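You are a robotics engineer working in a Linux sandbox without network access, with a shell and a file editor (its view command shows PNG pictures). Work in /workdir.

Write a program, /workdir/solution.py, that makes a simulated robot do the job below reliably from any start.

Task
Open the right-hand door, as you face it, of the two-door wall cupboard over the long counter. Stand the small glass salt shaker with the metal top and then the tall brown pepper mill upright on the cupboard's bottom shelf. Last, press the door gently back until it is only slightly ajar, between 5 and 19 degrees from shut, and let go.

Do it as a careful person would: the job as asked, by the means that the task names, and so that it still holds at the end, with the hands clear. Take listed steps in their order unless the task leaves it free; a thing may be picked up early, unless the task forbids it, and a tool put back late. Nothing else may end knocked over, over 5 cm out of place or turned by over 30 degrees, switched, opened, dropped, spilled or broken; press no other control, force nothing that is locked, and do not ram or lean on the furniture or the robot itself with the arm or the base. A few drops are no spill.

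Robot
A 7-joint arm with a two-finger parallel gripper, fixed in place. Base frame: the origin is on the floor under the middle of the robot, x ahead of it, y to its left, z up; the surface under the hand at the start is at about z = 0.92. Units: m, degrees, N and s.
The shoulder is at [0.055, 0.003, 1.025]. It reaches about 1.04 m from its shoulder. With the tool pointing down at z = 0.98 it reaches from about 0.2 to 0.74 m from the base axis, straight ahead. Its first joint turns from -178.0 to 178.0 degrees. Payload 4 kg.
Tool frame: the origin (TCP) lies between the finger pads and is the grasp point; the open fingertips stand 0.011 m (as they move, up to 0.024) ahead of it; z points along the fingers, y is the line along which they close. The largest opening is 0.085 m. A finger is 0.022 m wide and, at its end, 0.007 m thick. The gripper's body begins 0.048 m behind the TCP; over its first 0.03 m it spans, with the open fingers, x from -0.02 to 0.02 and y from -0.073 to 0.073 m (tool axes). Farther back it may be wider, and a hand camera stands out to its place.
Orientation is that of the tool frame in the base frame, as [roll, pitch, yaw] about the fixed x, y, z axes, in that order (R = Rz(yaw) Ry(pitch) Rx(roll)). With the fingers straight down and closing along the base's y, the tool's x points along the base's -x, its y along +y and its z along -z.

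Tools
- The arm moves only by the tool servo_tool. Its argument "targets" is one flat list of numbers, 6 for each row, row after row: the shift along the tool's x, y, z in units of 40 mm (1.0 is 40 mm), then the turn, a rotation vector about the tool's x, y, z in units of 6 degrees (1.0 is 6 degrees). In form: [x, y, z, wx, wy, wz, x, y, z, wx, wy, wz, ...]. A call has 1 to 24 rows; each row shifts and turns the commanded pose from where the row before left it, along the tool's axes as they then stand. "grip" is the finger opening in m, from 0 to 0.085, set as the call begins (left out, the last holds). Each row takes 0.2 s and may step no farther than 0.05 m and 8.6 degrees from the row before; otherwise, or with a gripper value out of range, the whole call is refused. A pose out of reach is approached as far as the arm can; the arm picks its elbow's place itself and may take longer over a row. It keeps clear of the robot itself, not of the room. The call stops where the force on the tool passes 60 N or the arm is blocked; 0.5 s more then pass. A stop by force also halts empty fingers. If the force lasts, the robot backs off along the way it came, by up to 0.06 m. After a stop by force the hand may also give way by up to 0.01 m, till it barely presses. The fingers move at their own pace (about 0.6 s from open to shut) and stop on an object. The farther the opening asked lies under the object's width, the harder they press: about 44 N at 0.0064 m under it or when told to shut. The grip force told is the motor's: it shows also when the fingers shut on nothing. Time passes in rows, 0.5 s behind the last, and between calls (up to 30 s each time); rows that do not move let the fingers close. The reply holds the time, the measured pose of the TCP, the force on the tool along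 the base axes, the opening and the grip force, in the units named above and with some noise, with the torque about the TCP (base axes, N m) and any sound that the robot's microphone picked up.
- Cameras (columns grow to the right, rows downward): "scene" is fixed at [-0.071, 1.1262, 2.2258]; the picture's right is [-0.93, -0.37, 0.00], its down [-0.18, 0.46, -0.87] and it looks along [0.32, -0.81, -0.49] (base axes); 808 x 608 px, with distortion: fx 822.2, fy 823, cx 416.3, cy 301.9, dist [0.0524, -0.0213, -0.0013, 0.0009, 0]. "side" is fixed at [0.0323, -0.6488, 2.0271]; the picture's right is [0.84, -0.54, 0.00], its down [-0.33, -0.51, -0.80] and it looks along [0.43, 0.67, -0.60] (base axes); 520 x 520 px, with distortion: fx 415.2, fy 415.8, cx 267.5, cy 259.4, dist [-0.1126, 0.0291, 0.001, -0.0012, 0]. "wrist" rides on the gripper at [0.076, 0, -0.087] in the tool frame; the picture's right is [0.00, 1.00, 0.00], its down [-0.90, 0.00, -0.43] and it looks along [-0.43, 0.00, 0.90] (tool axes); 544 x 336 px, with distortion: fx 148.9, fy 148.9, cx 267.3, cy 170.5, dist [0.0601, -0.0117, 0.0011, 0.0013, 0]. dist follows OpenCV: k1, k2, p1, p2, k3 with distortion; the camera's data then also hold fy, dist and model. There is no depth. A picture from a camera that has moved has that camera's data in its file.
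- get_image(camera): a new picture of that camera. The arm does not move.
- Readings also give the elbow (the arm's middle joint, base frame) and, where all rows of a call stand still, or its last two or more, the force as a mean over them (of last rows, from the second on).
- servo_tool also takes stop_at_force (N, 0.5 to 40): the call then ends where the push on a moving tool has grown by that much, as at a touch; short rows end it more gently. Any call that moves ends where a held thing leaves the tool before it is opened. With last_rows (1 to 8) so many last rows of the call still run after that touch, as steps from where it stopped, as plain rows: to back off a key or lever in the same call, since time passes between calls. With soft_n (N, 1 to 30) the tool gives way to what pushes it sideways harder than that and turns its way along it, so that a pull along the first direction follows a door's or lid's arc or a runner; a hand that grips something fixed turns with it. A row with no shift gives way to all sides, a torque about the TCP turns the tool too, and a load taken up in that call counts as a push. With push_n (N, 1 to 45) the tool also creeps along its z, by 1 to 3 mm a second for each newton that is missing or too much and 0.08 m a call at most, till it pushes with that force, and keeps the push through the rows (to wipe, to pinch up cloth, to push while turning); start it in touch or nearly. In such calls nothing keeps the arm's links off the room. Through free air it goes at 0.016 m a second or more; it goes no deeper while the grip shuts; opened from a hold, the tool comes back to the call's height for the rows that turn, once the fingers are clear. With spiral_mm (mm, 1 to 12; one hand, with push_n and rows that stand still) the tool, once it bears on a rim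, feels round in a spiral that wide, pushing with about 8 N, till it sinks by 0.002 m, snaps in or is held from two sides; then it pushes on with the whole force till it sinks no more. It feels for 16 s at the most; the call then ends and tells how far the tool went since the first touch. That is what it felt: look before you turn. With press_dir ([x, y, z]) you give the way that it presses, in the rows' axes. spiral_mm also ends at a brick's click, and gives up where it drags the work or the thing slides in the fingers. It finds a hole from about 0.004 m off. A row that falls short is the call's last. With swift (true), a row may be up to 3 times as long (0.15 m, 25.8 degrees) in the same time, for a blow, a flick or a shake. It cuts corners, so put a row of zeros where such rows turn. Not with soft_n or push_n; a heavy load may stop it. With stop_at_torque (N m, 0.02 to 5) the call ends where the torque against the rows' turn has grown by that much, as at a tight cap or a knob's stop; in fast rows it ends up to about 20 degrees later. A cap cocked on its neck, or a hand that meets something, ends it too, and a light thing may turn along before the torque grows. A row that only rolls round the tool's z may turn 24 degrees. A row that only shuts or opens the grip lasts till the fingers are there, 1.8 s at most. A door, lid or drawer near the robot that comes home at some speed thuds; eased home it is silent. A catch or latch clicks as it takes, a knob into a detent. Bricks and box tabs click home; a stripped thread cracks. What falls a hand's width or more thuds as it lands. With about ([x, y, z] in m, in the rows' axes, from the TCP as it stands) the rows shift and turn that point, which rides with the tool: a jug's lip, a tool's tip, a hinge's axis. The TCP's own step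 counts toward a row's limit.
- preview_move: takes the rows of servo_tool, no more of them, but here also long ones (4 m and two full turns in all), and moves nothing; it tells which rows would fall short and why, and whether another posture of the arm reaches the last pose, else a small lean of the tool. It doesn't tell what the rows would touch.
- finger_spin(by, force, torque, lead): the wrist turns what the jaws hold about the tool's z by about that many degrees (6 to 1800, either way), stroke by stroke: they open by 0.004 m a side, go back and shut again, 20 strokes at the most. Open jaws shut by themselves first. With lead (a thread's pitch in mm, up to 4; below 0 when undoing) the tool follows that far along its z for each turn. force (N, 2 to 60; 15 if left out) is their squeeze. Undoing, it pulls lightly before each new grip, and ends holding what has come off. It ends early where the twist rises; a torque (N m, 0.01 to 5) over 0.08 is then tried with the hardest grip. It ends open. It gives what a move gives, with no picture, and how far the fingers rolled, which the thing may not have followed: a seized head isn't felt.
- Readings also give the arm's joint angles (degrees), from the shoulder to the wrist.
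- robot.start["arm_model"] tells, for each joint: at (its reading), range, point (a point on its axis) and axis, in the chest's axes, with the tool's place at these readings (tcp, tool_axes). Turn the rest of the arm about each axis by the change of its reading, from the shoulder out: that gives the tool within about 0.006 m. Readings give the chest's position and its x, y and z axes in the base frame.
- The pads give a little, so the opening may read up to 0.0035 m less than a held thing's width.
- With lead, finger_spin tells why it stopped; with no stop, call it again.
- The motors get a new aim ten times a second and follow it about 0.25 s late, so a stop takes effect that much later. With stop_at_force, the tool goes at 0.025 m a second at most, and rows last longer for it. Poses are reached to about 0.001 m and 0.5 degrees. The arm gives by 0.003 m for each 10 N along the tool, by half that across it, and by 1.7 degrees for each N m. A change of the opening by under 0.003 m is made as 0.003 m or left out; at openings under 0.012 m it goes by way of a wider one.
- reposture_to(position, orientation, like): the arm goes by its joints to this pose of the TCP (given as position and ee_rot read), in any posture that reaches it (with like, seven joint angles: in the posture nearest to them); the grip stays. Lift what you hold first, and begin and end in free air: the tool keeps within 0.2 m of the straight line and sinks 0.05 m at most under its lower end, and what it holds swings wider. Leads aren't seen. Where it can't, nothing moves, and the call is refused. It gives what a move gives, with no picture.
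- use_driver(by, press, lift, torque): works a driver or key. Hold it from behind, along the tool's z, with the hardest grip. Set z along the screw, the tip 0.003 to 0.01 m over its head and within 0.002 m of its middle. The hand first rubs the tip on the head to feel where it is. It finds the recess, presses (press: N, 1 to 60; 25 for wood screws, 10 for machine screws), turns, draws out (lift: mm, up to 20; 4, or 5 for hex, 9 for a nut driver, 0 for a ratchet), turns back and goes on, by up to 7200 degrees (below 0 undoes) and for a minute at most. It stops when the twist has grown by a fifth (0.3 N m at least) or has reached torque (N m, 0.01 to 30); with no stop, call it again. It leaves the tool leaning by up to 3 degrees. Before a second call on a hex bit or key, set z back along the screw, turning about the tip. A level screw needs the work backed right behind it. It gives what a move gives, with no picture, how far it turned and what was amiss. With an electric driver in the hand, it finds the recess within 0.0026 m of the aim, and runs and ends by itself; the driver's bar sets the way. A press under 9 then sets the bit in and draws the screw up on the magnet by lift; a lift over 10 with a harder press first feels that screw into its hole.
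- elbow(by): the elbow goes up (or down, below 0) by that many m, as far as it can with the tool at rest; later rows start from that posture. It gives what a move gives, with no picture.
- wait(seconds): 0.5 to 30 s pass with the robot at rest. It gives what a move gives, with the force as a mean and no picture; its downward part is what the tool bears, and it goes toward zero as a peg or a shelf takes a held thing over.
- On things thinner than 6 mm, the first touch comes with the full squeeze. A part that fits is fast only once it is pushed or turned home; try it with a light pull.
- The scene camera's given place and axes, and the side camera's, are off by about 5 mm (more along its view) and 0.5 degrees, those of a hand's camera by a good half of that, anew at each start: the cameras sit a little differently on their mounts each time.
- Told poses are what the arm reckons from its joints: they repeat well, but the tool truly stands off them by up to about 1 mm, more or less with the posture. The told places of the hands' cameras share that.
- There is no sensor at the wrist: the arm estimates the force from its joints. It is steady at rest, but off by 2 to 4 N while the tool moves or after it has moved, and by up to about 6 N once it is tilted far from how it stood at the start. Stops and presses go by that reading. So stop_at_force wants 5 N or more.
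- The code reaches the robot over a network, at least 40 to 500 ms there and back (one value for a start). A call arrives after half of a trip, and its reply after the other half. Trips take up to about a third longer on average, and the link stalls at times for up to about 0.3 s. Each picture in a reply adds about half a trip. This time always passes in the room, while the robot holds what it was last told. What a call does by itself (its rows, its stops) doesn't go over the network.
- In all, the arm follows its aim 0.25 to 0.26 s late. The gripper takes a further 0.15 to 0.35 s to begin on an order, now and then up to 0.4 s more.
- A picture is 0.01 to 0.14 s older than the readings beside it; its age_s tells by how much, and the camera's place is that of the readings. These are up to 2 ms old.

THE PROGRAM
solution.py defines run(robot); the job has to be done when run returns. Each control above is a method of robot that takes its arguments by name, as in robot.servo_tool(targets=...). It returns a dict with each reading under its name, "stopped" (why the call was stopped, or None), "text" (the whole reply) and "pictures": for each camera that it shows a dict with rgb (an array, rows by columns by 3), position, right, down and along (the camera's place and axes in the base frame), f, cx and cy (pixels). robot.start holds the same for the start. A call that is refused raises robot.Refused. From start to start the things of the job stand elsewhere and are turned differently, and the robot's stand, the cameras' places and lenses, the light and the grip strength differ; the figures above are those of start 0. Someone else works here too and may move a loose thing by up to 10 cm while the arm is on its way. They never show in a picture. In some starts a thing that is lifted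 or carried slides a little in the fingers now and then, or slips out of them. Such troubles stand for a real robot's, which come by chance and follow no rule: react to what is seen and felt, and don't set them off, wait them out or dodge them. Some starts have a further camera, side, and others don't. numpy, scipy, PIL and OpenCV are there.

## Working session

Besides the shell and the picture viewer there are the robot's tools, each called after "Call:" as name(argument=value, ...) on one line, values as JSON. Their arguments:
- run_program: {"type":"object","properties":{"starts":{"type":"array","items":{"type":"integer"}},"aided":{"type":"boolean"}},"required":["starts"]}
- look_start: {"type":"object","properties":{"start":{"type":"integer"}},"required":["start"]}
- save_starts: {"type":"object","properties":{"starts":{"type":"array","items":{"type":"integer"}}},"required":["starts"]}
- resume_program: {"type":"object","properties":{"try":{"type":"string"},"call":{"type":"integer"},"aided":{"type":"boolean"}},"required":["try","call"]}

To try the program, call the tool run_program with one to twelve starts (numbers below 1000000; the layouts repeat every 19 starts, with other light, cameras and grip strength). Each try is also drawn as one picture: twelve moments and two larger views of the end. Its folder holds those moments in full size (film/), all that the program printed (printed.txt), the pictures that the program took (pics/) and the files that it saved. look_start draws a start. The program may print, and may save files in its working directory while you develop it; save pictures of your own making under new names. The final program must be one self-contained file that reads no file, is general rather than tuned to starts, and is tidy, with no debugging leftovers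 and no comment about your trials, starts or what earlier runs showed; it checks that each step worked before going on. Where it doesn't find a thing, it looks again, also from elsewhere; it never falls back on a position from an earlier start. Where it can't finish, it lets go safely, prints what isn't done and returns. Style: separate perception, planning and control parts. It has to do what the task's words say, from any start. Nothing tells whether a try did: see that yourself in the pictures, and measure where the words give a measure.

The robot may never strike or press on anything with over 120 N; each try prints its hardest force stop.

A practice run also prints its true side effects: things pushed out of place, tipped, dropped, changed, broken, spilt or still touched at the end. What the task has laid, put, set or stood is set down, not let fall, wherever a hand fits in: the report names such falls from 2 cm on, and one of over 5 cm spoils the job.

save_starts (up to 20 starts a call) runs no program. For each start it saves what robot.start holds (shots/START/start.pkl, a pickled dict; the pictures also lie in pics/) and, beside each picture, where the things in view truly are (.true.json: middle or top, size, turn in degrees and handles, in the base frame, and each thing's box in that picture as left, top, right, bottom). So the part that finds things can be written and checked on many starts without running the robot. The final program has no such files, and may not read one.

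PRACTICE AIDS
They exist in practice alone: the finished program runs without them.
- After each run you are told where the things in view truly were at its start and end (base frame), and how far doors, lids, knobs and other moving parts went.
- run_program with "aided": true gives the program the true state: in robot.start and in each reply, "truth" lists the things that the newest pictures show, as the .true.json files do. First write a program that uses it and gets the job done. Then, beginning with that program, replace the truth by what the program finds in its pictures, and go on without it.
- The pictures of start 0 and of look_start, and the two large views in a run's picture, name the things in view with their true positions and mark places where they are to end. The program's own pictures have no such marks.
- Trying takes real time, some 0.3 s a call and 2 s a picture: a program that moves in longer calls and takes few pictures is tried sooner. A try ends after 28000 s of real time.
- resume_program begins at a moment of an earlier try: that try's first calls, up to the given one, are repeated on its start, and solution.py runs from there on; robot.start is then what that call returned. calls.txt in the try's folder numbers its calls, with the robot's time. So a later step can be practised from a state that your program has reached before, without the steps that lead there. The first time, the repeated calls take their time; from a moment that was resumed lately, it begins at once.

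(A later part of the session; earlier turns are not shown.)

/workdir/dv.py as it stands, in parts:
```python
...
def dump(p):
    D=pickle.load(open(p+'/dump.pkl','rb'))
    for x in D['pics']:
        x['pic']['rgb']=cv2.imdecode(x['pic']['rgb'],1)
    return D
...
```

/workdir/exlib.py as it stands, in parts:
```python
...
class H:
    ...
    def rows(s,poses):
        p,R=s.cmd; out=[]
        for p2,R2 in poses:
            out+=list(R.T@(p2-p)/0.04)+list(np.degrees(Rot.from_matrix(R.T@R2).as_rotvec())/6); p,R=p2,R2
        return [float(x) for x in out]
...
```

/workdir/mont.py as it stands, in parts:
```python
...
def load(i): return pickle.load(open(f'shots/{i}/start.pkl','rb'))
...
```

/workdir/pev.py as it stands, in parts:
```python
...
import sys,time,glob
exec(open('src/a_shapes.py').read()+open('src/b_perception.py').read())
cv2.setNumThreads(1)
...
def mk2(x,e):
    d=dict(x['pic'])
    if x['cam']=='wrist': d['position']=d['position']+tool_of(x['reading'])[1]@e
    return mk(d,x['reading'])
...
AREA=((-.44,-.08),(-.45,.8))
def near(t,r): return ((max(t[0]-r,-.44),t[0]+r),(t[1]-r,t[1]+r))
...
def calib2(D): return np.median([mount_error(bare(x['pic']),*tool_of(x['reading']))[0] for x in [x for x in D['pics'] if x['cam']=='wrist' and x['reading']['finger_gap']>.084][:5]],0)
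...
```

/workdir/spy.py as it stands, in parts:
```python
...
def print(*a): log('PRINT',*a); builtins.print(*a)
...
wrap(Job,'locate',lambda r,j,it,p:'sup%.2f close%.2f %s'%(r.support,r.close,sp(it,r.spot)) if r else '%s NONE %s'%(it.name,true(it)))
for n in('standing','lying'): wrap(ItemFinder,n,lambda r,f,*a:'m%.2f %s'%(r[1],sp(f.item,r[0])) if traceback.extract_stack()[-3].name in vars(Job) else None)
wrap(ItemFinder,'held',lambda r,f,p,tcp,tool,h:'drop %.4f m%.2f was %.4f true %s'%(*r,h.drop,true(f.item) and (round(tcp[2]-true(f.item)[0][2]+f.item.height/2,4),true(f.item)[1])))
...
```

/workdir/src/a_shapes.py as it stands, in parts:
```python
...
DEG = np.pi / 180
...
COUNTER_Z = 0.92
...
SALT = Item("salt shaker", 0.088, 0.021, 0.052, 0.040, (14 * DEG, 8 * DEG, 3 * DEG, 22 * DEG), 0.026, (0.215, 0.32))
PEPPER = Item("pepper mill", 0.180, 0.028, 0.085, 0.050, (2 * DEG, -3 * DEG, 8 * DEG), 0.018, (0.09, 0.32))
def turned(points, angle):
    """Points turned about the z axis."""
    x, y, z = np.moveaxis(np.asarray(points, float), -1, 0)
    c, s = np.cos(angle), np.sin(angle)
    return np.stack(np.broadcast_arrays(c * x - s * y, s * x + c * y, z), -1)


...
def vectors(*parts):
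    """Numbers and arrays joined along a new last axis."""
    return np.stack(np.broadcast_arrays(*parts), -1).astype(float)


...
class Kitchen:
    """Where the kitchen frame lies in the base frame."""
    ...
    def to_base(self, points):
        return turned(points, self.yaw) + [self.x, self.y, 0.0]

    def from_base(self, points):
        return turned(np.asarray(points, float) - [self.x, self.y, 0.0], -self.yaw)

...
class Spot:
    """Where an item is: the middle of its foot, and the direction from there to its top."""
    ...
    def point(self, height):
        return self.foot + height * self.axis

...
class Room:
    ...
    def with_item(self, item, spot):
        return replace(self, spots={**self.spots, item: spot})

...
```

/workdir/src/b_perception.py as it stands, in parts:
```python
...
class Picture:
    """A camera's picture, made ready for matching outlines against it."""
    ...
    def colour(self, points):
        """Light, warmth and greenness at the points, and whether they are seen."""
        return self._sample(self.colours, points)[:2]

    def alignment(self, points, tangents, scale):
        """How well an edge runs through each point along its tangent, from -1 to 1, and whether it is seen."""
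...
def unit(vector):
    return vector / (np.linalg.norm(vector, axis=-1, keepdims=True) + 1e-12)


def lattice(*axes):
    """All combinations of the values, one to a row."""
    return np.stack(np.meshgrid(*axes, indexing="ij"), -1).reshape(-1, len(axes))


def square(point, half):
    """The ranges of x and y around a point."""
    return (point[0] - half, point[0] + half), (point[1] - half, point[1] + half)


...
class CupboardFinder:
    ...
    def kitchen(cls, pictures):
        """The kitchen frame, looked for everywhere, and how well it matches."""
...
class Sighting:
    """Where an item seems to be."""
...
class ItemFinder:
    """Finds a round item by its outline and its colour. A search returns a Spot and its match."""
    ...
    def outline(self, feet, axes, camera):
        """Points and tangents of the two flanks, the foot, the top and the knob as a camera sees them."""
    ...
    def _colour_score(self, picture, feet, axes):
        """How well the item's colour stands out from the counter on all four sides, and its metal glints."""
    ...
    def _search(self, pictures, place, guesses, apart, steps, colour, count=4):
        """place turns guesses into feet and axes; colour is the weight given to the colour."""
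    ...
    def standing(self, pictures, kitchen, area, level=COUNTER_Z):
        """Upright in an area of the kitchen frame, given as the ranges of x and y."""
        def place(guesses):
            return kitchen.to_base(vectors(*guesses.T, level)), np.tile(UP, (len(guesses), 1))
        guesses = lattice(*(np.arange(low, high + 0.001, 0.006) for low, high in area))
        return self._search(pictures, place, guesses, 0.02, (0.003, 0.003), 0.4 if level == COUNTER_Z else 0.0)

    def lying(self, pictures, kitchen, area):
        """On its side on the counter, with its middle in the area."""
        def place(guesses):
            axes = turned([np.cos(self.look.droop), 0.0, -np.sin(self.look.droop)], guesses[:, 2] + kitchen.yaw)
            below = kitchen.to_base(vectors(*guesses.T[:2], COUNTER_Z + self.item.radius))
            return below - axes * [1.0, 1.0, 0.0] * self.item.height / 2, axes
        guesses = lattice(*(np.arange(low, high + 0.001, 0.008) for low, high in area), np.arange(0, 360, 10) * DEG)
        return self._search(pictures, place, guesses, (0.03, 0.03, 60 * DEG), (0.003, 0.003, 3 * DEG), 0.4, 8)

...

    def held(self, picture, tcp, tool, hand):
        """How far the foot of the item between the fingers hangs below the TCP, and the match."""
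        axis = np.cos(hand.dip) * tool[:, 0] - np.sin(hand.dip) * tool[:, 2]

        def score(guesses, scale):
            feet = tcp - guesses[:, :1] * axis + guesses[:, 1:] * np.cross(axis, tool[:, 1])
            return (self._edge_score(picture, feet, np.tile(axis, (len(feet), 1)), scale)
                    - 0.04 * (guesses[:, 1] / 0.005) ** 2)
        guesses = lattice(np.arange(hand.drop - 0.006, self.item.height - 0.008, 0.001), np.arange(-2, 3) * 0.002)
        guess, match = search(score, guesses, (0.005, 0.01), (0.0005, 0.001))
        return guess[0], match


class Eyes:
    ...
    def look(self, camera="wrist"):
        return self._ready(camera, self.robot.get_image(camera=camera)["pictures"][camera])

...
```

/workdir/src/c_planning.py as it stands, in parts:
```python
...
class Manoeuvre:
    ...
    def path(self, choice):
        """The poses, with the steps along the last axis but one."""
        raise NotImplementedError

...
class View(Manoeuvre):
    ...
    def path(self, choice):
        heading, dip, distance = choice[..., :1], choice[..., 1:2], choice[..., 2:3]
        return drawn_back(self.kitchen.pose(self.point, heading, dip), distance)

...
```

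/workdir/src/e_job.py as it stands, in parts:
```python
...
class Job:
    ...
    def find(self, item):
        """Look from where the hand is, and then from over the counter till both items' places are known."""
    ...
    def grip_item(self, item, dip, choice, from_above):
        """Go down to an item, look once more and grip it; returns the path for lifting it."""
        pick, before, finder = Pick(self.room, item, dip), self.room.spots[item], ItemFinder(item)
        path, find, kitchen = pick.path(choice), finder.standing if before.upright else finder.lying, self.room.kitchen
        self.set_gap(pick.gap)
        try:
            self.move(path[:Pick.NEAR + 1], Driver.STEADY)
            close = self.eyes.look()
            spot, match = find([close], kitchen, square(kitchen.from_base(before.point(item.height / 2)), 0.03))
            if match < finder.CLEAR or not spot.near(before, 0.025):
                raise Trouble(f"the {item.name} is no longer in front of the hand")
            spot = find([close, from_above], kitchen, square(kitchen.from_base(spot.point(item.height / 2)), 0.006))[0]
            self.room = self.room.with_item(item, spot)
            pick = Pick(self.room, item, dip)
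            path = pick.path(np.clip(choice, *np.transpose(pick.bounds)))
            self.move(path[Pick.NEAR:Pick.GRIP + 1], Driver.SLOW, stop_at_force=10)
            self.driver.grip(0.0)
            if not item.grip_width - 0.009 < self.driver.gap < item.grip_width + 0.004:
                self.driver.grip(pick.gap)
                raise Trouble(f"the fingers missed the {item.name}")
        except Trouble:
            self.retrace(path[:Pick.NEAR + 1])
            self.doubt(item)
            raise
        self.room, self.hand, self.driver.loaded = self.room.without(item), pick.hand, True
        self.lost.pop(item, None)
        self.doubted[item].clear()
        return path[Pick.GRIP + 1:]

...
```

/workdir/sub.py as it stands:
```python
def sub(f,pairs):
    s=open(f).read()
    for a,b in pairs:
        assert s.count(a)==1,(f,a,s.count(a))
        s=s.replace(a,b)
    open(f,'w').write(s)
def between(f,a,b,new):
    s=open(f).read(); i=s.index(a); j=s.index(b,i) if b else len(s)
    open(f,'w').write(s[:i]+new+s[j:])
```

```bash
cd /workdir && python - <<'E'
from sub import *
f='src/b_perception.py'
between(f,'    def lying(self','    def held(','''    def lying(self, pictures, kitchen, area, headings=np.arange(0, 360, 10) * DEG):
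        """On its side on the counter, with its middle in the area and its top along one of the headings."""
        def place(guesses):
            axes = turned([np.cos(self.look.droop), 0.0, -np.sin(self.look.droop)], guesses[:, 2])
            below = kitchen.to_base(vectors(*guesses.T[:2], COUNTER_Z + self.item.radius))
            return below - axes * [1.0, 1.0, 0.0] * self.item.height / 2, axes
        guesses = lattice(*(np.arange(low, high + 0.001, 0.008) for low, high in area), headings)
        return self._search(pictures, place, guesses, (0.03, 0.03, 60 * DEG), (0.003, 0.003, 3 * DEG), 0.4, 8)

    def again(self, pictures, kitchen, spot, leeway):
        """Much as it is at a spot on the counter, within a leeway."""
        area = square(kitchen.from_base(spot.point(self.item.height / 2)), leeway)
        if spot.upright:
            return self.standing(pictures, kitchen, area)
        return self.lying(pictures, kitchen, area, np.arctan2(spot.axis[1], spot.axis[0]) + np.array([-8, 0, 8]) * DEG)

    def sightings(self, pictures, kitchen, area, upright):
        """The best find in each picture of an area of the counter, held against all of them."""
        found = []
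        for picture in pictures:
            spot, match = (self.standing if upright else self.lying)([picture], kitchen, area)
            if match > self.CHANCE:
                spots, matches = zip(*(self.again([other], kitchen, spot, 0.024) for other in pictures))
                support = np.maximum(np.array(matches) - self.CHANCE, 0).sum()
                found.append(Sighting(spots[0] if matches[0] > self.CLEAR else spot, support, matches[0]))
        return found

''')
sub('src/e_job.py',[
('''        path, find, kitchen = pick.path(choice), finder.standing if before.upright else finder.lying, self.room.kitchen
''','''        path, kitchen = pick.path(choice), self.room.kitchen
'''),
("find([close], kitchen, square(kitchen.from_base(before.point(item.height / 2)), 0.03))","finder.again([close], kitchen, before, 0.03)"),
('''            spot = find([close, from_above], kitchen, square(kitchen.from_base(spot.point(item.height / 2)), 0.006))[0]
            self.room = self.room.with_item(item, spot)
''','''            self.room = self.room.with_item(item, finder.again([close, from_above], kitchen, spot, 0.006)[0])
'''),
])
s=open('spy.py').read().replace("for n in('standing','lying')","for n in('standing','again')"); open('spy.py','w').write(s)
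E
cat > r1.py <<'E'
# dataset of candidates: look_round sets with truth
exec(open('pev.py').read())
import pickle
def sets(pattern):
    for d in sorted(glob.glob(pattern)):
        D=dump(d); e=calib2(D); P=D['pics']
        for k,x in enumerate(P):
            if x['cam']=='wrist' and x['tag'].split('/')[-1] in('find','take'):
                g=[x]+[y for y in P[k+1:k+3] if y['cam']!='wrist' and y['tag']==x['tag'] and y['call']<=x['call']+2]
                yield d,g,e
if __name__=='__main__':
    part=int(sys.argv[1]); out=[]; seen={}
    for n,(d,g,e) in enumerate(list(sets('runs/010_start53'))+list(sets('runs/012_start64'))+list(sets('runs/013*'))):
        key=(d,tuple(np.round(g[0]['reading']['position'],2)))
        if key in seen: continue
        seen[key]=1
        if sum(k[0]==d for k in seen)>14 or len(seen)%2!=part: continue
        K=Kitchen(*g[0]['kitchen']); P=[mk2(x,e) for x in g]
        for it in(SALT,PEPPER):
            t=g[-1]['truth'][it.name]
            if t['centre'][2]>1.1 or t['centre'][2]<.9: continue
            F=ItemFinder(it); C=[]
            for up in(True,False):
                for p in P:
                    for area in(AREA,np.clip(square(K.from_base(t['centre']),.1),*np.transpose(AREA)[...,None])):
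                        s,m=(F.standing if up else F.lying)([p],K,area)
                        if m>.3 and not any(s.near(c,.015) for c in C): C.append(s)
            out.append(dict(d=d,call=g[0]['call'],item=it.name,truth=t,C=[(c.foot,c.axis) for c in C]))
    pickle.dump(out,open('cand%d.pkl'%part,'wb'))
E
time (python r1.py 0 & python r1.py 1; wait)
```

```text
real	4m35.016s
user	8m37.507s
sys	0m1.825s
```

```bash
cd /workdir && cat > r2.py <<'E'
exec(open('r1.py').read().split("if __name__")[0])
part=int(sys.argv[1]); R=pickle.load(open('cand%d.pkl'%part,'rb')); idx={}
for r in R: idx.setdefault((r['d'],r['call']),[]).append(r)
out=[]
for d,g,e in list(sets('runs/010_start53'))+list(sets('runs/012_start64'))+list(sets('runs/013*')):
    if (d,g[0]['call']) not in idx: continue
    K=Kitchen(*g[0]['kitchen']); P=[mk2(x,e) for x in g]
    med=[]
    for p in P:
        c,seen=p.colour(K.to_base(lattice(np.arange(-.42,-.16,.02),np.arange(-.45,.8,.02),[.92]))); med.append(np.median(c[seen],0) if seen.sum()>5 else np.zeros(3))
    for r in idx[d,g[0]['call']]:
        it=SALT if r['item']==SALT.name else PEPPER; F=ItemFinder(it); t=r['truth']; rows=[]
        for foot,ax in r['C']:
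            s=Spot(foot,ax); mid=s.point(it.height/2); per=[]
            for p,md in zip(P,med):
                s2,m=F.again([p],K,s,.024); feet,axes=s2.foot[None,None],s2.axis[None,None]; radius=it.radius
                view = unit(feet + it.height / 2 * axes - p.position); aside = unit(np.cross(view, axes)); along, across = np.cross(aside, view), np.linspace(-0.4, 0.4, 4)[:, None] * radius * aside
                body = feet + np.linspace(*F.look.body, 4)[:, None] * axes; top = feet + F.heights[-1] * axes + across
                b,sb=p.colour(np.stack([body + 1.6 * radius * aside, body - 1.6 * radius * aside, feet + across - 1.5 * radius * along, top + 1.5 * radius * along])); i,si=p.colour(body)
                parts=[p.alignment(*x,Picture.FINE)[0].mean() for x in F.outline(s2.foot[None],s2.axis[None],p.position)]
                per.append(dict(m=m,parts=parts,col=F._colour_score(p,s2.foot[None],s2.axis[None])[0],b=b[:,0]-md,sb=sb[:,0],i=i[0]-md,si=si[0],dist=np.linalg.norm(mid-p.position),shift=np.linalg.norm(s2.foot-s.foot),med=md))
            rows.append(dict(up=s.upright,mid=mid,k=K.from_base(mid),err=np.linalg.norm(mid-t['centre']),per=per,h=np.degrees(np.arctan2(ax[1],ax[0]))))
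        out.append(dict(d=d[-2:],call=r['call'],item=it.name[:4],truth=t,rows=rows))
pickle.dump(out,open('feat%d.pkl'%part,'wb'))
E
time (python r2.py 0 & python r2.py 1; wait); cat > r3.py <<'E'
import pickle,numpy as np
np.set_printoptions(precision=2,suppress=True,linewidth=220)
F=sorted(pickle.load(open('feat0.pkl','rb'))+pickle.load(open('feat1.pkl','rb')),key=lambda f:(f['item'],f['d'],f['call']))
def lab(f,c): return 'T' if c['err']<.035 and c['up']==(f['truth']['tilt']<30) else 'n' if c['err']<.07 else 'F'
def sup(c): return sum(max(p['m']-.3,0) for p in c['per'])
if __name__=='__main__':
  for f in F:
    o=''
    for L,up in(('T',None),('n',None),('F',True),('F',False)):
        C=[c for c in f['rows'] if lab(f,c)==L and up in(None,c['up'])]
        if C:
            c=max(C,key=sup); o+=' | %s%s %.2f %s'%(L,'u' if c['up'] else 'l',sup(c),' '.join('%2.0f'%(100*p['m']) for p in c['per']))+(' x%.2f'%c['k'][0] if L=='F' else '')
        else: o+=' | -'
    if f['item']=='salt' or f['truth']['tilt']>30: print(f['d'],f['call'],f['item'],'L' if f['truth']['tilt']>30 else 'U',o)
E
python r3.py
```

```text
68 80 pepp L  | Tl 0.52  0 65 47 | - | - | -
68 85 pepp L  | Tl 1.50 82 79 79 | nu 0.12 28 10 42 | Fu 0.09 39 19 21 x-0.27 | -
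68 90 pepp L  | Tl 1.43 81 74 79 | nu 0.23 40 11 42 | Fu 0.23 48 -3 35 x-0.29 | -
72 84 pepp L  | Tl 1.38 59 84 85 | - | Fu 0.17 47 -7 -7 x-0.28 | -
72 89 pepp L  | Tl 1.66 87 83 85 | - | Fu 0.19 49 -12 -5 x-0.23 | -
53 21 salt U  | Tu 0.41  3 71 15 | nl 0.39  0 69 13 | Fu 0.24  0 37 47 x-0.14 | Fl 0.35  0 41 54 x-0.13
53 27 salt U  | Tu 0.71 56 75  0 | nl 0.50 40 71  3 | Fu 0.13  0 25 43 x-0.13 | Fl 0.33 17 41 52 x-0.13
53 37 salt L  | Tl 0.61 50 70  5 | nu 0.22 39 43  1 | Fu 0.25  0 38 46 x-0.14 | Fl 0.32  0 39 54 x-0.13
53 43 salt L  | Tl 0.76 66 70 16 | nu 0.48 66 42 15 | Fu 0.27 39 13 47 x-0.14 | Fl 0.47 41 42 54 x-0.13
53 55 salt L  | Tl 0.83 72 71 17 | nu 0.42 62 40 11 | Fu 0.21 35 16 46 x-0.14 | Fl 0.44 38 42 54 x-0.13
53 59 salt L  | Tl 0.80 69 71 18 | nu 0.46 67 39 12 | Fu 0.30 36 38 46 x-0.14 | Fl 0.45 42 40 52 x-0.13
64 23 salt U  | Tu 0.30  0 60 | nl 0.31  0 61 | - | -
64 31 salt U  | Tu 0.24 54 21 | nl 0.18 48 25 | Fu 0.07  0 37 x-0.09 | Fl 0.26 51 34 x-0.10
64 37 salt U  | Tu 0.29 26 59 | nl 0.26 20 56 | Fu 0.17 47 14 x-0.15 | Fl 0.32 59 32 x-0.10
64 45 salt U  | Tu 0.30 25 60 | nl 0.27 18 57 | Fu 0.19 49 17 x-0.15 | Fl 0.28 53 35 x-0.09
64 48 salt U  | Tu 0.30 29 60 | nl 0.27 16 57 | Fu 0.21 51 22 x-0.15 | Fl 0.34 56 38 x-0.10
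64 59 salt U  | Tu 0.29 26 59 | nl 0.27 19 57 | Fu 0.21 51 19 x-0.15 | Fl 0.32 53 39 x-0.10
64 67 salt U  | Tu 0.29 29 59 | nl 0.26 18 56 | Fu 0.17 47 14 x-0.15 | Fl 0.32 58 34 x-0.10
64 74 salt U  | Tu 0.27 25 57 | nl 0.25 15 55 | Fu 0.09 39  6 x-0.09 | Fl 0.17 47 24 x-0.08
66 21 salt U  | Tu 0.19  0  6 49 | nl 0.10  0 10 40 | Fu 0.11  0 35 36 x-0.10 | Fl 0.25  0 47 38 x-0.13
66 25 salt U  | Tu 0.65 58 48 49 | nl 0.30 47 42 21 | - | Fl 0.32 33 58 23 x-0.07
66 36 salt L  | - | nl 0.02  0 32 25 | Fu 0.12  2 26 42 x-0.27 | Fl 0.54 51 56 37 x-0.08
68 19 salt U  | Tu 0.43  0 73  5 | nl 0.37  0 67  7 | Fu 0.24  0 38 45 x-0.15 | Fl 0.28  0 41 47 x-0.15
68 26 salt U  | Tu 0.62 52 70  5 | nl 0.34 21 64  4 | Fu 0.25 34 37 44 x-0.15 | Fl 0.40 43 42 45 x-0.15
68 38 salt U  | Tu 0.67 53 74  4 | nl 0.37 22 67  6 | Fu 0.24 31 37 45 x-0.15 | Fl 0.49 47 48 44 x-0.14
68 43 salt U  | Tu 0.50 45 65  6 | nl 0.29 25 59  4 | Fu 0.24 30 38 46 x-0.15 | Fl 0.43 43 43 47 x-0.15
69 22 salt U  | Tu 0.36  0 66  8 | nl 0.24  0 54  5 | Fu 0.25  0 39 47 x-0.14 | Fl 0.12  0 28 42 x-0.11
69 29 salt U  | Tu 0.64 61 63 10 | nl 0.25 33 52  7 | Fu 0.31 32 43 47 x-0.14 | Fl 0.33 48 45 10 x-0.13
69 40 salt U  | Tu 0.16  6 46  4 | nl 0.09 10 39 22 | Fu 0.32 17 42 50 x-0.14 | Fl 0.41 50 49 31 x-0.13
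70 22 salt U  | Tu 0.66  0 75 50 | nl 0.46  0 68 38 | - | Fl 0.36  0 45 52 x-0.14
70 27 salt U  | Tu 0.84 47 76 50 | nl 0.46 30 69 37 | - | Fl 0.53 45 45 53 x-0.14
70 39 salt U  | Tu 0.63  3 76 47 | nl 0.47  5 65 42 | - | Fl 0.40 32 45 52 x-0.14
70 43 salt U  | Tu 0.82 43 76 53 | nl 0.50 29 65 45 | - | Fl 0.46 45 39 52 x-0.14
70 55 salt U  | Tu 0.68 39 73 46 | nl 0.43 16 55 47 | - | Fl 0.58 50 45 52 x-0.14
70 60 salt U  | Tu 0.73 39 73 51 | nl 0.43 31 57 45 | - | Fl 0.46 45 38 52 x-0.14
70 67 salt U  | Tu 0.88 53 72 52 | nl 0.43 28 56 46 | - | Fl 0.54 46 46 53 x-0.14
70 71 salt U  | Tu 0.92 59 72 51 | nl 0.41 25 56 45 | - | Fl 0.48 40 45 53 x-0.14
70 75 salt U  | Tu 0.94 58 73 53 | nl 0.44 23 56 48 | - | Fl 0.55 48 45 53 x-0.14
70 82 salt U  | Tu 1.00 67 72 51 | nl 0.43 23 56 47 | - | -
70 87 salt U  | Tu 0.72 39 72 51 | nl 0.43 31 56 46 | - | Fl 0.45 44 39 52 x-0.14
70 96 salt U  | Tu 0.98 63 73 53 | nl 0.71 46 68 47 | - | -
70 101 salt U  | Tu 0.73 37 73 52 | nl 0.44 30 56 48 | - | Fl 0.52 45 45 52 x-0.14
70 119 salt U  | Tu 0.88 53 73 52 | nl 0.45 21 58 47 | - | Fl 0.53 45 45 52 x-0.14
71 22 salt U  | Tu 0.41  0 14 71 | nl 0.34  0 13 64 | Fu 0.08  0 38  9 x-0.34 | Fl 0.18  0 48 15 x-0.34
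71 26 salt U  | Tu 0.65 52 13 72 | nl 0.35 40 12 54 | Fu 0.08 15 38 10 x-0.34 | Fl 0.34 48  0 46 x-0.14
71 41 salt L  | - | - | Fu 0.15  3  3 45 x-0.14 | Fl 0.44 56  0 48 x-0.12
72 20 salt U  | Tu 0.86  0 71 75 | nl 0.52  0 73 39 | - | -
72 28 salt U  | Tu 1.08 50 73 76 | nl 0.66 36 46 74 | - | Fl 0.44 45 45 44 x-0.14
72 40 salt L  | Tl 0.89  0 76 73 | nu 0.48  1 67 40 | Fu 0.11 10 19 41 x-0.14 | Fl 0.14 44  0  0 x-0.42
72 46 salt L  | Tl 1.31 71 77 73 | nu 0.86 69 67 40 | - | -
real	0m27.461s
user	0m50.560s
sys	0m1.495s
```

```bash
cd /workdir && ls && wc -l src/*.py && cat build.sh && cat src/e_job.py
```

```text
__pycache__
aid_job.py
build.sh
cam.py
cand0.pkl
cand1.pkl
dv.py
ex1.py
exlib.py
exp0.py
exp1.py
feat0.pkl
feat1.pkl
kin.py
mont.py
o1.txt
o2.txt
old_c_planning.txt
old_d_control.txt
p1.py
p10.py
p11.py
p12.py
p13.py
p2.py
p3.py
p4.py
p5.py
p6.py
p7.py
p8.py
p9.py
pev.py
pics
plan0.py
q1.py
q2.py
q3.py
q4.py
q5.py
q6.py
r1.py
r2.py
r3.py
rows0.pkl
rows1.pkl
runs
shots
sm.sh
solution.py
spy.py
src
src_bak1
src_bak2
start0
sub.py
summ.py
t1.py
t10.py
t11.py
t12.py
t13.py
t14.py
t15.py
t16.py
t17.py
t18.py
t19.py
t2.py
t20.py
t21.py
t3.py
t4.py
t5.py
t6.py
t7.py
t8.py
t9.py
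v
  255 src/a_shapes.py
  406 src/b_perception.py
  631 src/c_planning.py
  114 src/d_control.py
  359 src/e_job.py
 1765 total
#!/bin/bash
# build.sh final | spy [NOSIDE] [DROPS]
cd /workdir; cat src/[a-e]_*.py > solution.py
if [ "$1" = spy ]; then printf '\nNOSIDE=%s; DROPS=%s\n' "${2:-False}" "${3:-()}" >> solution.py; cat spy.py >> solution.py; fi
python -m py_compile solution.py && python -m pyflakes solution.py 2>/dev/null | head


# ======================================================================================
# The job
# ======================================================================================

class Job:
    """The steps of the job: each looks, plans, moves and checks, and may be tried again."""

    WORKTOP = ((COUNTER_FRONT, -0.08), (-0.45, 0.8))        # where the items may be, kitchen frame
    LOOKOUTS = ((-0.28, 0.2), (-0.28, -0.15), (-0.28, 0.5))
    WIDE, OPEN, AJAR, AJAR_LEEWAY = (70 * DEG, 100 * DEG), 66 * DEG, 12 * DEG, 4.5 * DEG

    def __init__(self, robot):
        self.robot, self.arm, self.driver = robot, Arm(robot.start), Driver(robot)
        self.eyes, self.planner = Eyes(robot, self.arm, self.driver), Planner(self.arm)
        self.room, self.hand = None, Hand()
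        self.shelved = []
        self.lost = {}                          # Item -> where it was last known to be
        self.doubted = {SALT: [], PEPPER: []}   # places where it seemed to be, but was not seen from near by

    def do(self):
        steps = [("find the cupboard", self.find_cupboard, 3), ("open the door", self.open_door, 4),
                 ("stand the salt shaker on the shelf", lambda: self.stow(SALT), 8),
                 ("stand the pepper mill on the shelf", lambda: self.stow(PEPPER), 8),
                 ("press the door back till it is ajar", self.leave_ajar, 5)]
        for done, (_, step, tries) in enumerate(steps):
            trouble = self.attempt(step, tries)
            if trouble:
                self.attempt(self.let_go, 3)
                print(f"Stopped, as {trouble}. Not done: {'; '.join(name for name, _, _ in steps[done:])}.")
                return
        print("Done: both are on the shelf and the door is ajar.")

    def attempt(self, step, tries):
        """Try a step till it works; returns the last trouble if it never does."""
        for _ in range(tries):
            try:
                return step()
            except (Trouble, self.robot.Refused) as error:
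                trouble = error
                print(f"Trouble: {trouble}.")
                if self.hand.item and not self.driver.loaded:
                    self.note_loss()
                self.driver.anchor()
        return trouble

    # ---- Getting about

    @property
    def here(self):
        return Trials.begin(self.driver.posture, self.driver.pose)

    def plan(self, manoeuvre):
        plans = self.planner.plans(self.room, self.hand, manoeuvre, self.planner.options(self.room, manoeuvre), self.here)
        if not plans:
            raise Trouble("the arm finds no clear way")
        return plans[0]

    def adapt(self, plan):
        """The plan suited to where the arm now is: as it stands, a little changed, or made anew."""
        for count in (1, 250):
            found = self.planner.review(self.room, self.hand, plan, self.here, count)
            if found and found.cost < plan.cost + (0.5 if count == 1 else 3.0):
                return found
        return self.plan(plan.manoeuvre)

    def travel(self, plan):
        """Go leg by leg to where a plan's manoeuvre begins; returns the plan as it then stands."""
        for _ in range(16):
            self.driver.anchor()
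            plan = self.adapt(plan)
            (*pose, height), later = plan.legs[0], plan.legs[1:]
            if not len(later) and np.isnan(height) and travel_cost(pose - self.driver.pose) < 0.015:
                return plan
            if not self.driver.glide(pose, Driver.STEADY if self.hand.item else Driver.BRISK):
                raise Trouble("the arm was held up on its way")
            if np.isfinite(height):
                self.driver.raise_elbow(height - self.arm.swivel(self.driver.posture[None])[0][0])
            plan = replace(plan, legs=later if len(later) else np.array([[*pose, np.nan]]))
        raise Trouble("the arm doesn't go where it should")

    def go(self, manoeuvre):
        return self.travel(self.plan(manoeuvre))

    def set_gap(self, gap):
        if abs(self.driver.gap - gap) > 0.003:
            self.driver.grip(gap)
        self.hand = Hand(gap)

    def move(self, poses, stride, **options):
        if not self.driver.follow(poses, stride, **options):
            raise Trouble("the hand met something")

    def retrace(self, path):
        """Go back to a path's beginning from as far along it as the hand has come."""
        passed = np.linalg.norm(path[:, :3] - path[0, :3], axis=1) <= np.linalg.norm(self.driver.pose[:3] - path[0, :3])
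        self.driver.follow(path[passed][::-1], Driver.SLOW)

    # ---- The cupboard and its door

    def find_cupboard(self):
        pictures = self.eyes.look_round() if self.room else self.eyes.first()
        kitchen, match = CupboardFinder.kitchen(pictures)
        if match < 0.6 and not self.room:
            self.move(self.driver.pose + [-0.06, 0.0, 0.12, 0.0, 0.0], Driver.STEADY)
            earlier, pictures = pictures, self.eyes.look_round()
            kitchen, match = CupboardFinder.kitchen(earlier + pictures)
        if match < 0.4:
            raise Trouble("the cupboard isn't seen")
        self.room = Room(kitchen)
        self.survey(pictures)
        self.go(Pull(self.room, self.WIDE))
        kitchen, match = CupboardFinder.refined(self.eyes.look(), kitchen)
        if match < 0.2:
            raise Trouble("the cupboard isn't where it seemed to be")
        self.room = replace(self.room, kitchen=kitchen)

    def measure_door(self):
        """Take the door's angle from a slanting look at it."""
        headings = (20 * DEG, 50 * DEG) if self.room.door < 25 * DEG else (-50 * DEG, 0.0)
        self.go(View(self.room, (0.0, 0.4, 1.6), headings, (-40 * DEG, 0.0), (0.26, 0.40)))
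        angle, match = CupboardFinder.door([self.eyes.look()], self.room.kitchen)
        if match < 0.2:
            angle, match = CupboardFinder.door(self.eyes.look_round(), self.room.kitchen)
        if match < 0.15:
            raise Trouble("the door isn't seen")
        self.room = replace(self.room, door=max(angle, 0.0))

    def pull_door(self, final_angles):
        path, held = self.go(Pull(self.room, final_angles)).path, slice(Pull.APPROACH + 1, Pull.APPROACH + Pull.ARC + 1)
        self.set_gap(Pull.GAP)
        gripped = self.driver.follow(path[:held.start], Driver.SLOW, stop_at_force=12)
        if gripped:
            self.driver.grip(0.0)
            gripped = abs(self.driver.gap - 2 * HANDLE_RADIUS) < 0.004
        swung = gripped and self.driver.swing(path[held], self.room.kitchen.to_base([0.0, 0.0, 0.0]), HANDLE_RADIUS)
        if gripped:
            x, y, _ = self.room.kitchen.from_base(self.driver.pose[:3])
            self.room = replace(self.room, door=np.angle(complex(x, y) / complex(*HANDLE_XY)))
        self.set_gap(Pull.RELEASE_GAP)
        self.move(shifted(self.driver.pose, Pull.RETREAT), Driver.STEADY)
        if not swung:
            self.measure_door()
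            raise Trouble("the hand lost the door's handle" if gripped else "the hand missed the door's handle")

    def open_door(self):
        if self.room.door < self.OPEN:
            self.pull_door(self.WIDE)
        # The door may have swung on after it was let go.
        angle, match = CupboardFinder.door(self.eyes.look_round(), self.room.kitchen,
                                           self.room.door - 15 * DEG, self.room.door + 10 * DEG)
        if match < 0.15:
            self.measure_door()
        elif abs(angle - self.room.door) > 4 * DEG:
            self.room = replace(self.room, door=angle)
        if self.room.door < self.OPEN:
            raise Trouble("the door isn't open far enough")

    def leave_ajar(self):
        if self.room.door < self.AJAR - self.AJAR_LEEWAY:
            self.pull_door((30 * DEG, 40 * DEG))
        if self.room.door > self.AJAR + self.AJAR_LEEWAY:
            self.set_gap(0.0)
            path = self.go(Press(self.room, self.AJAR)).path
            if self.driver.follow(path[:Press.APPROACH + Press.ARC + 1], Driver.SLOW, stop_at_force=25):
                self.room = replace(self.room, door=self.AJAR)
                self.move(path[-2:], Driver.STEADY)
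            else:
                self.move(shifted(self.driver.pose, Press.STAND_OFF), Driver.STEADY)
        self.measure_door()
        if abs(self.room.door - self.AJAR) > self.AJAR_LEEWAY:
            raise Trouble(f"the door stands at {self.room.door / DEG:.0f} degrees")

    # ---- Finding the items

    def locate(self, item, pictures):
        """The most credible sighting of an item on the counter, or None. One that got lost may be lying."""
        finder, kitchen = ItemFinder(item), self.room.kitchen
        last = self.room.spots[item].point(item.height / 2) if item in self.room.spots else self.lost.get(item)
        areas = [self.WORKTOP]
        if last is not None:
            areas.append(np.clip(square(kitchen.from_base(last), 0.13), *np.transpose(self.WORKTOP)[..., None]))

        def credit(sighting):
            middle = sighting.spot.point(item.height / 2)
            strayed = 0.0 if last is None else np.clip(np.linalg.norm((middle - last)[:2]) - 0.03, 0, 0.24)
            return sighting.support - 0.5 * strayed - 0.12 * (kitchen.from_base(middle)[0] > CLUTTER_FRONT)
        found = [sighting for upright in ((True, False) if item in self.lost else (True,)) for area in areas
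                 for sighting in finder.sightings(pictures, kitchen, area, upright)]
        return max((sighting for sighting in found if credit(sighting) > 0.13), default=None,
                   key=lambda sighting: credit(sighting) - 0.2 * self.doubts(item, sighting.spot))

    def doubts(self, item, spot):
        return sum(np.linalg.norm(spot.point(item.height / 2) - place) < 0.04 for place in self.doubted[item])

    def doubt(self, item):
        """Give up an item's place, since a closer look doesn't bear it out."""
        self.lost[item] = self.room.spots[item].point(item.height / 2)
        self.doubted[item].append(self.lost[item])
        self.room = self.room.without(item)

    def survey(self, pictures):
        """Bring the places of the items on the counter up to date; returns their sightings."""
        sightings = {item: self.locate(item, pictures) for item in (SALT, PEPPER)
                     if item not in self.shelved and item is not self.hand.item}
        for item, sighting in sightings.items():
            if sighting:
                self.room = self.room.with_item(item, sighting.spot)
        return sightings

    def find(self, item):
        """Look from where the hand is, and then from over the counter till both items' places are known."""
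        lookouts = [None, *self.LOOKOUTS]
        if item in self.lost:
            lookouts.insert(1, np.clip(self.room.kitchen.from_base(self.lost[item])[:2], (-0.35, -0.3), (-0.2, 0.6)))
        for lookout in lookouts:
            if lookout is not None:
                view = View(self.room, (*lookout, COUNTER_Z), (-130 * DEG, 130 * DEG), (35 * DEG, 75 * DEG), (0.29, 0.38))
                if not self.planner.options(self.room, view):
                    continue
                self.go(view)
            self.survey(self.eyes.look_round())
            if len(self.room.spots) == 2 and not self.doubts(item, self.room.spots[item]):
                return
        if item not in self.room.spots:
            raise Trouble(f"the {item.name} isn't seen")

    def note_loss(self, gap=FULL_GAP):
        """After a slip, note where it happened and let the item come to rest."""
        self.lost[self.hand.item] = self.driver.frame[0]
        self.set_gap(gap)
        self.driver.rest(2.0)

    # ---- Moving the items

    def stow(self, item):
        for _ in range(3):
            self.put(self.plan_to_put() if self.hand.item else self.take(item))
            if item in self.shelved:
                return
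        raise Trouble(f"the {item.name} can't be gripped so that it goes into the cupboard")

    def plan_to_put(self):
        """A plan that takes the held item to the shelf, or else back to the counter for a better grip."""
        try:
            return self.plan(Place(self.room, self.hand))
        except Trouble:
            return self.plan(SetDown(self.room, self.hand))

    def take(self, item):
        """Pick an item up; returns the plan for putting it down."""
        self.set_gap(FULL_GAP)
        self.find(item)
        for _ in range(3):
            plan, onward = self.planner.handling(self.room, item, self.here)
            plan, before = self.travel(plan), self.room.spots[item]
            pictures = self.eyes.look_round()
            sighting = self.survey(pictures)[item]
            if not sighting or (sighting.close < ItemFinder.CLEAR and sighting.spot.near(before, 0.04)):
                self.doubt(item)
                raise Trouble(f"the {item.name} isn't where it seemed to be")
            if sighting.spot.near(before, 0.03):
                dip = plan.manoeuvre.hand.dip
                plan = self.travel(replace(plan, manoeuvre=Pick(self.room, item, dip)))
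                self.lift(self.grip_item(item, dip, plan.choice, pictures[0]))
                return onward
        raise Trouble(f"the {item.name} doesn't stay where it is")

    def grip_item(self, item, dip, choice, from_above):
        """Go down to an item, look once more and grip it; returns the path for lifting it."""
        pick, before, finder = Pick(self.room, item, dip), self.room.spots[item], ItemFinder(item)
        path, kitchen = pick.path(choice), self.room.kitchen
        self.set_gap(pick.gap)
        try:
            self.move(path[:Pick.NEAR + 1], Driver.STEADY)
            close = self.eyes.look()
            spot, match = finder.again([close], kitchen, before, 0.03)
            if match < finder.CLEAR or not spot.near(before, 0.025):
                raise Trouble(f"the {item.name} is no longer in front of the hand")
            self.room = self.room.with_item(item, finder.again([close, from_above], kitchen, spot, 0.006)[0])
            pick = Pick(self.room, item, dip)
            path = pick.path(np.clip(choice, *np.transpose(pick.bounds)))
            self.move(path[Pick.NEAR:Pick.GRIP + 1], Driver.SLOW, stop_at_force=10)
            self.driver.grip(0.0)
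            if not item.grip_width - 0.009 < self.driver.gap < item.grip_width + 0.004:
                self.driver.grip(pick.gap)
                raise Trouble(f"the fingers missed the {item.name}")
        except Trouble:
            self.retrace(path[:Pick.NEAR + 1])
            self.doubt(item)
            raise
        self.room, self.hand, self.driver.loaded = self.room.without(item), pick.hand, True
        self.lost.pop(item, None)
        self.doubted[item].clear()
        return path[Pick.GRIP + 1:]

    def lift(self, path):
        try:
            self.move(path, Driver.STEADY)
        except Slipped:
            self.note_loss()
            self.driver.follow(path[-1], Driver.STEADY)
            raise

    def put(self, plan):
        """Stand the held item on the shelf or the counter, as planned, and check that it stands."""
        item, finder, kind = self.hand.item, ItemFinder(self.hand.item), type(plan.manoeuvre)
        plan, gripped = self.travel(plan), self.hand
        # The item may have slid down between the fingers.
        drop = finder.held(self.eyes.look(), *self.driver.frame, gripped)[0]
        if drop > gripped.drop + 0.003:
            self.hand = replace(gripped, drop=drop)
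            plan = self.travel(replace(plan, manoeuvre=kind(self.room, self.hand)))
        path, place = plan.path, plan.manoeuvre
        try:
            self.move(path[:Place.OVER + 1], Driver.SLOW, stop_at_force=10)
            if not self.driver.lower_till_borne(path[Place.DOWN], self.hand.drop - gripped.drop + 0.014):
                raise Trouble(f"nothing bears the {item.name}")
        except Slipped:
            self.note_loss(place.gap)
            self.retrace(path[:Place.OVER + 1])
            if kind is SetDown or self.room.kitchen.from_base(self.lost[item])[0] < DOOR_THICKNESS:
                raise
            return self.check_shelf(item, self.lost[item])
        except Trouble:
            self.retrace(path[:Place.OVER + 1])
            raise
        self.set_gap(place.gap)
        rise = max(self.driver.pose[2] - path[Place.DOWN, 2], 0.0)
        self.driver.follow(shifted(path[Place.DOWN + 1:], up=rise), Driver.SLOW)
        if kind is Place:
            self.check_shelf(item, place.spot(plan.choice).foot)
        else:
            self.room = self.room.with_item(item, place.spot(plan.choice))

    def check_shelf(self, item, near):
        """See that an item stands on the shelf near a point, from where the hand is or else from farther off."""
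        finder, kitchen = ItemFinder(item), self.room.kitchen
        x, y, _ = kitchen.from_base(near)
        for second_look in (False, True):
            if second_look:
                self.go(View(self.room, (x, y, SHELF_Z + 0.05), (-35 * DEG, 20 * DEG), (-10 * DEG, 10 * DEG), (0.17, 0.26)))
            spot, match = finder.standing([self.eyes.look()], kitchen, square((x, y), 0.04), SHELF_Z)
            if match > 0.17:
                self.room = self.room.with_item(item, spot)
                self.shelved.append(item)
                return
        self.lost[item] = near
        raise Trouble(f"the {item.name} isn't seen standing on the shelf")

    def let_go(self):
        """Leave nothing in the hand."""
        if self.hand.item:
            self.put(self.plan(SetDown(self.room, self.hand)))


def run(robot):
    Job(robot).do()
```

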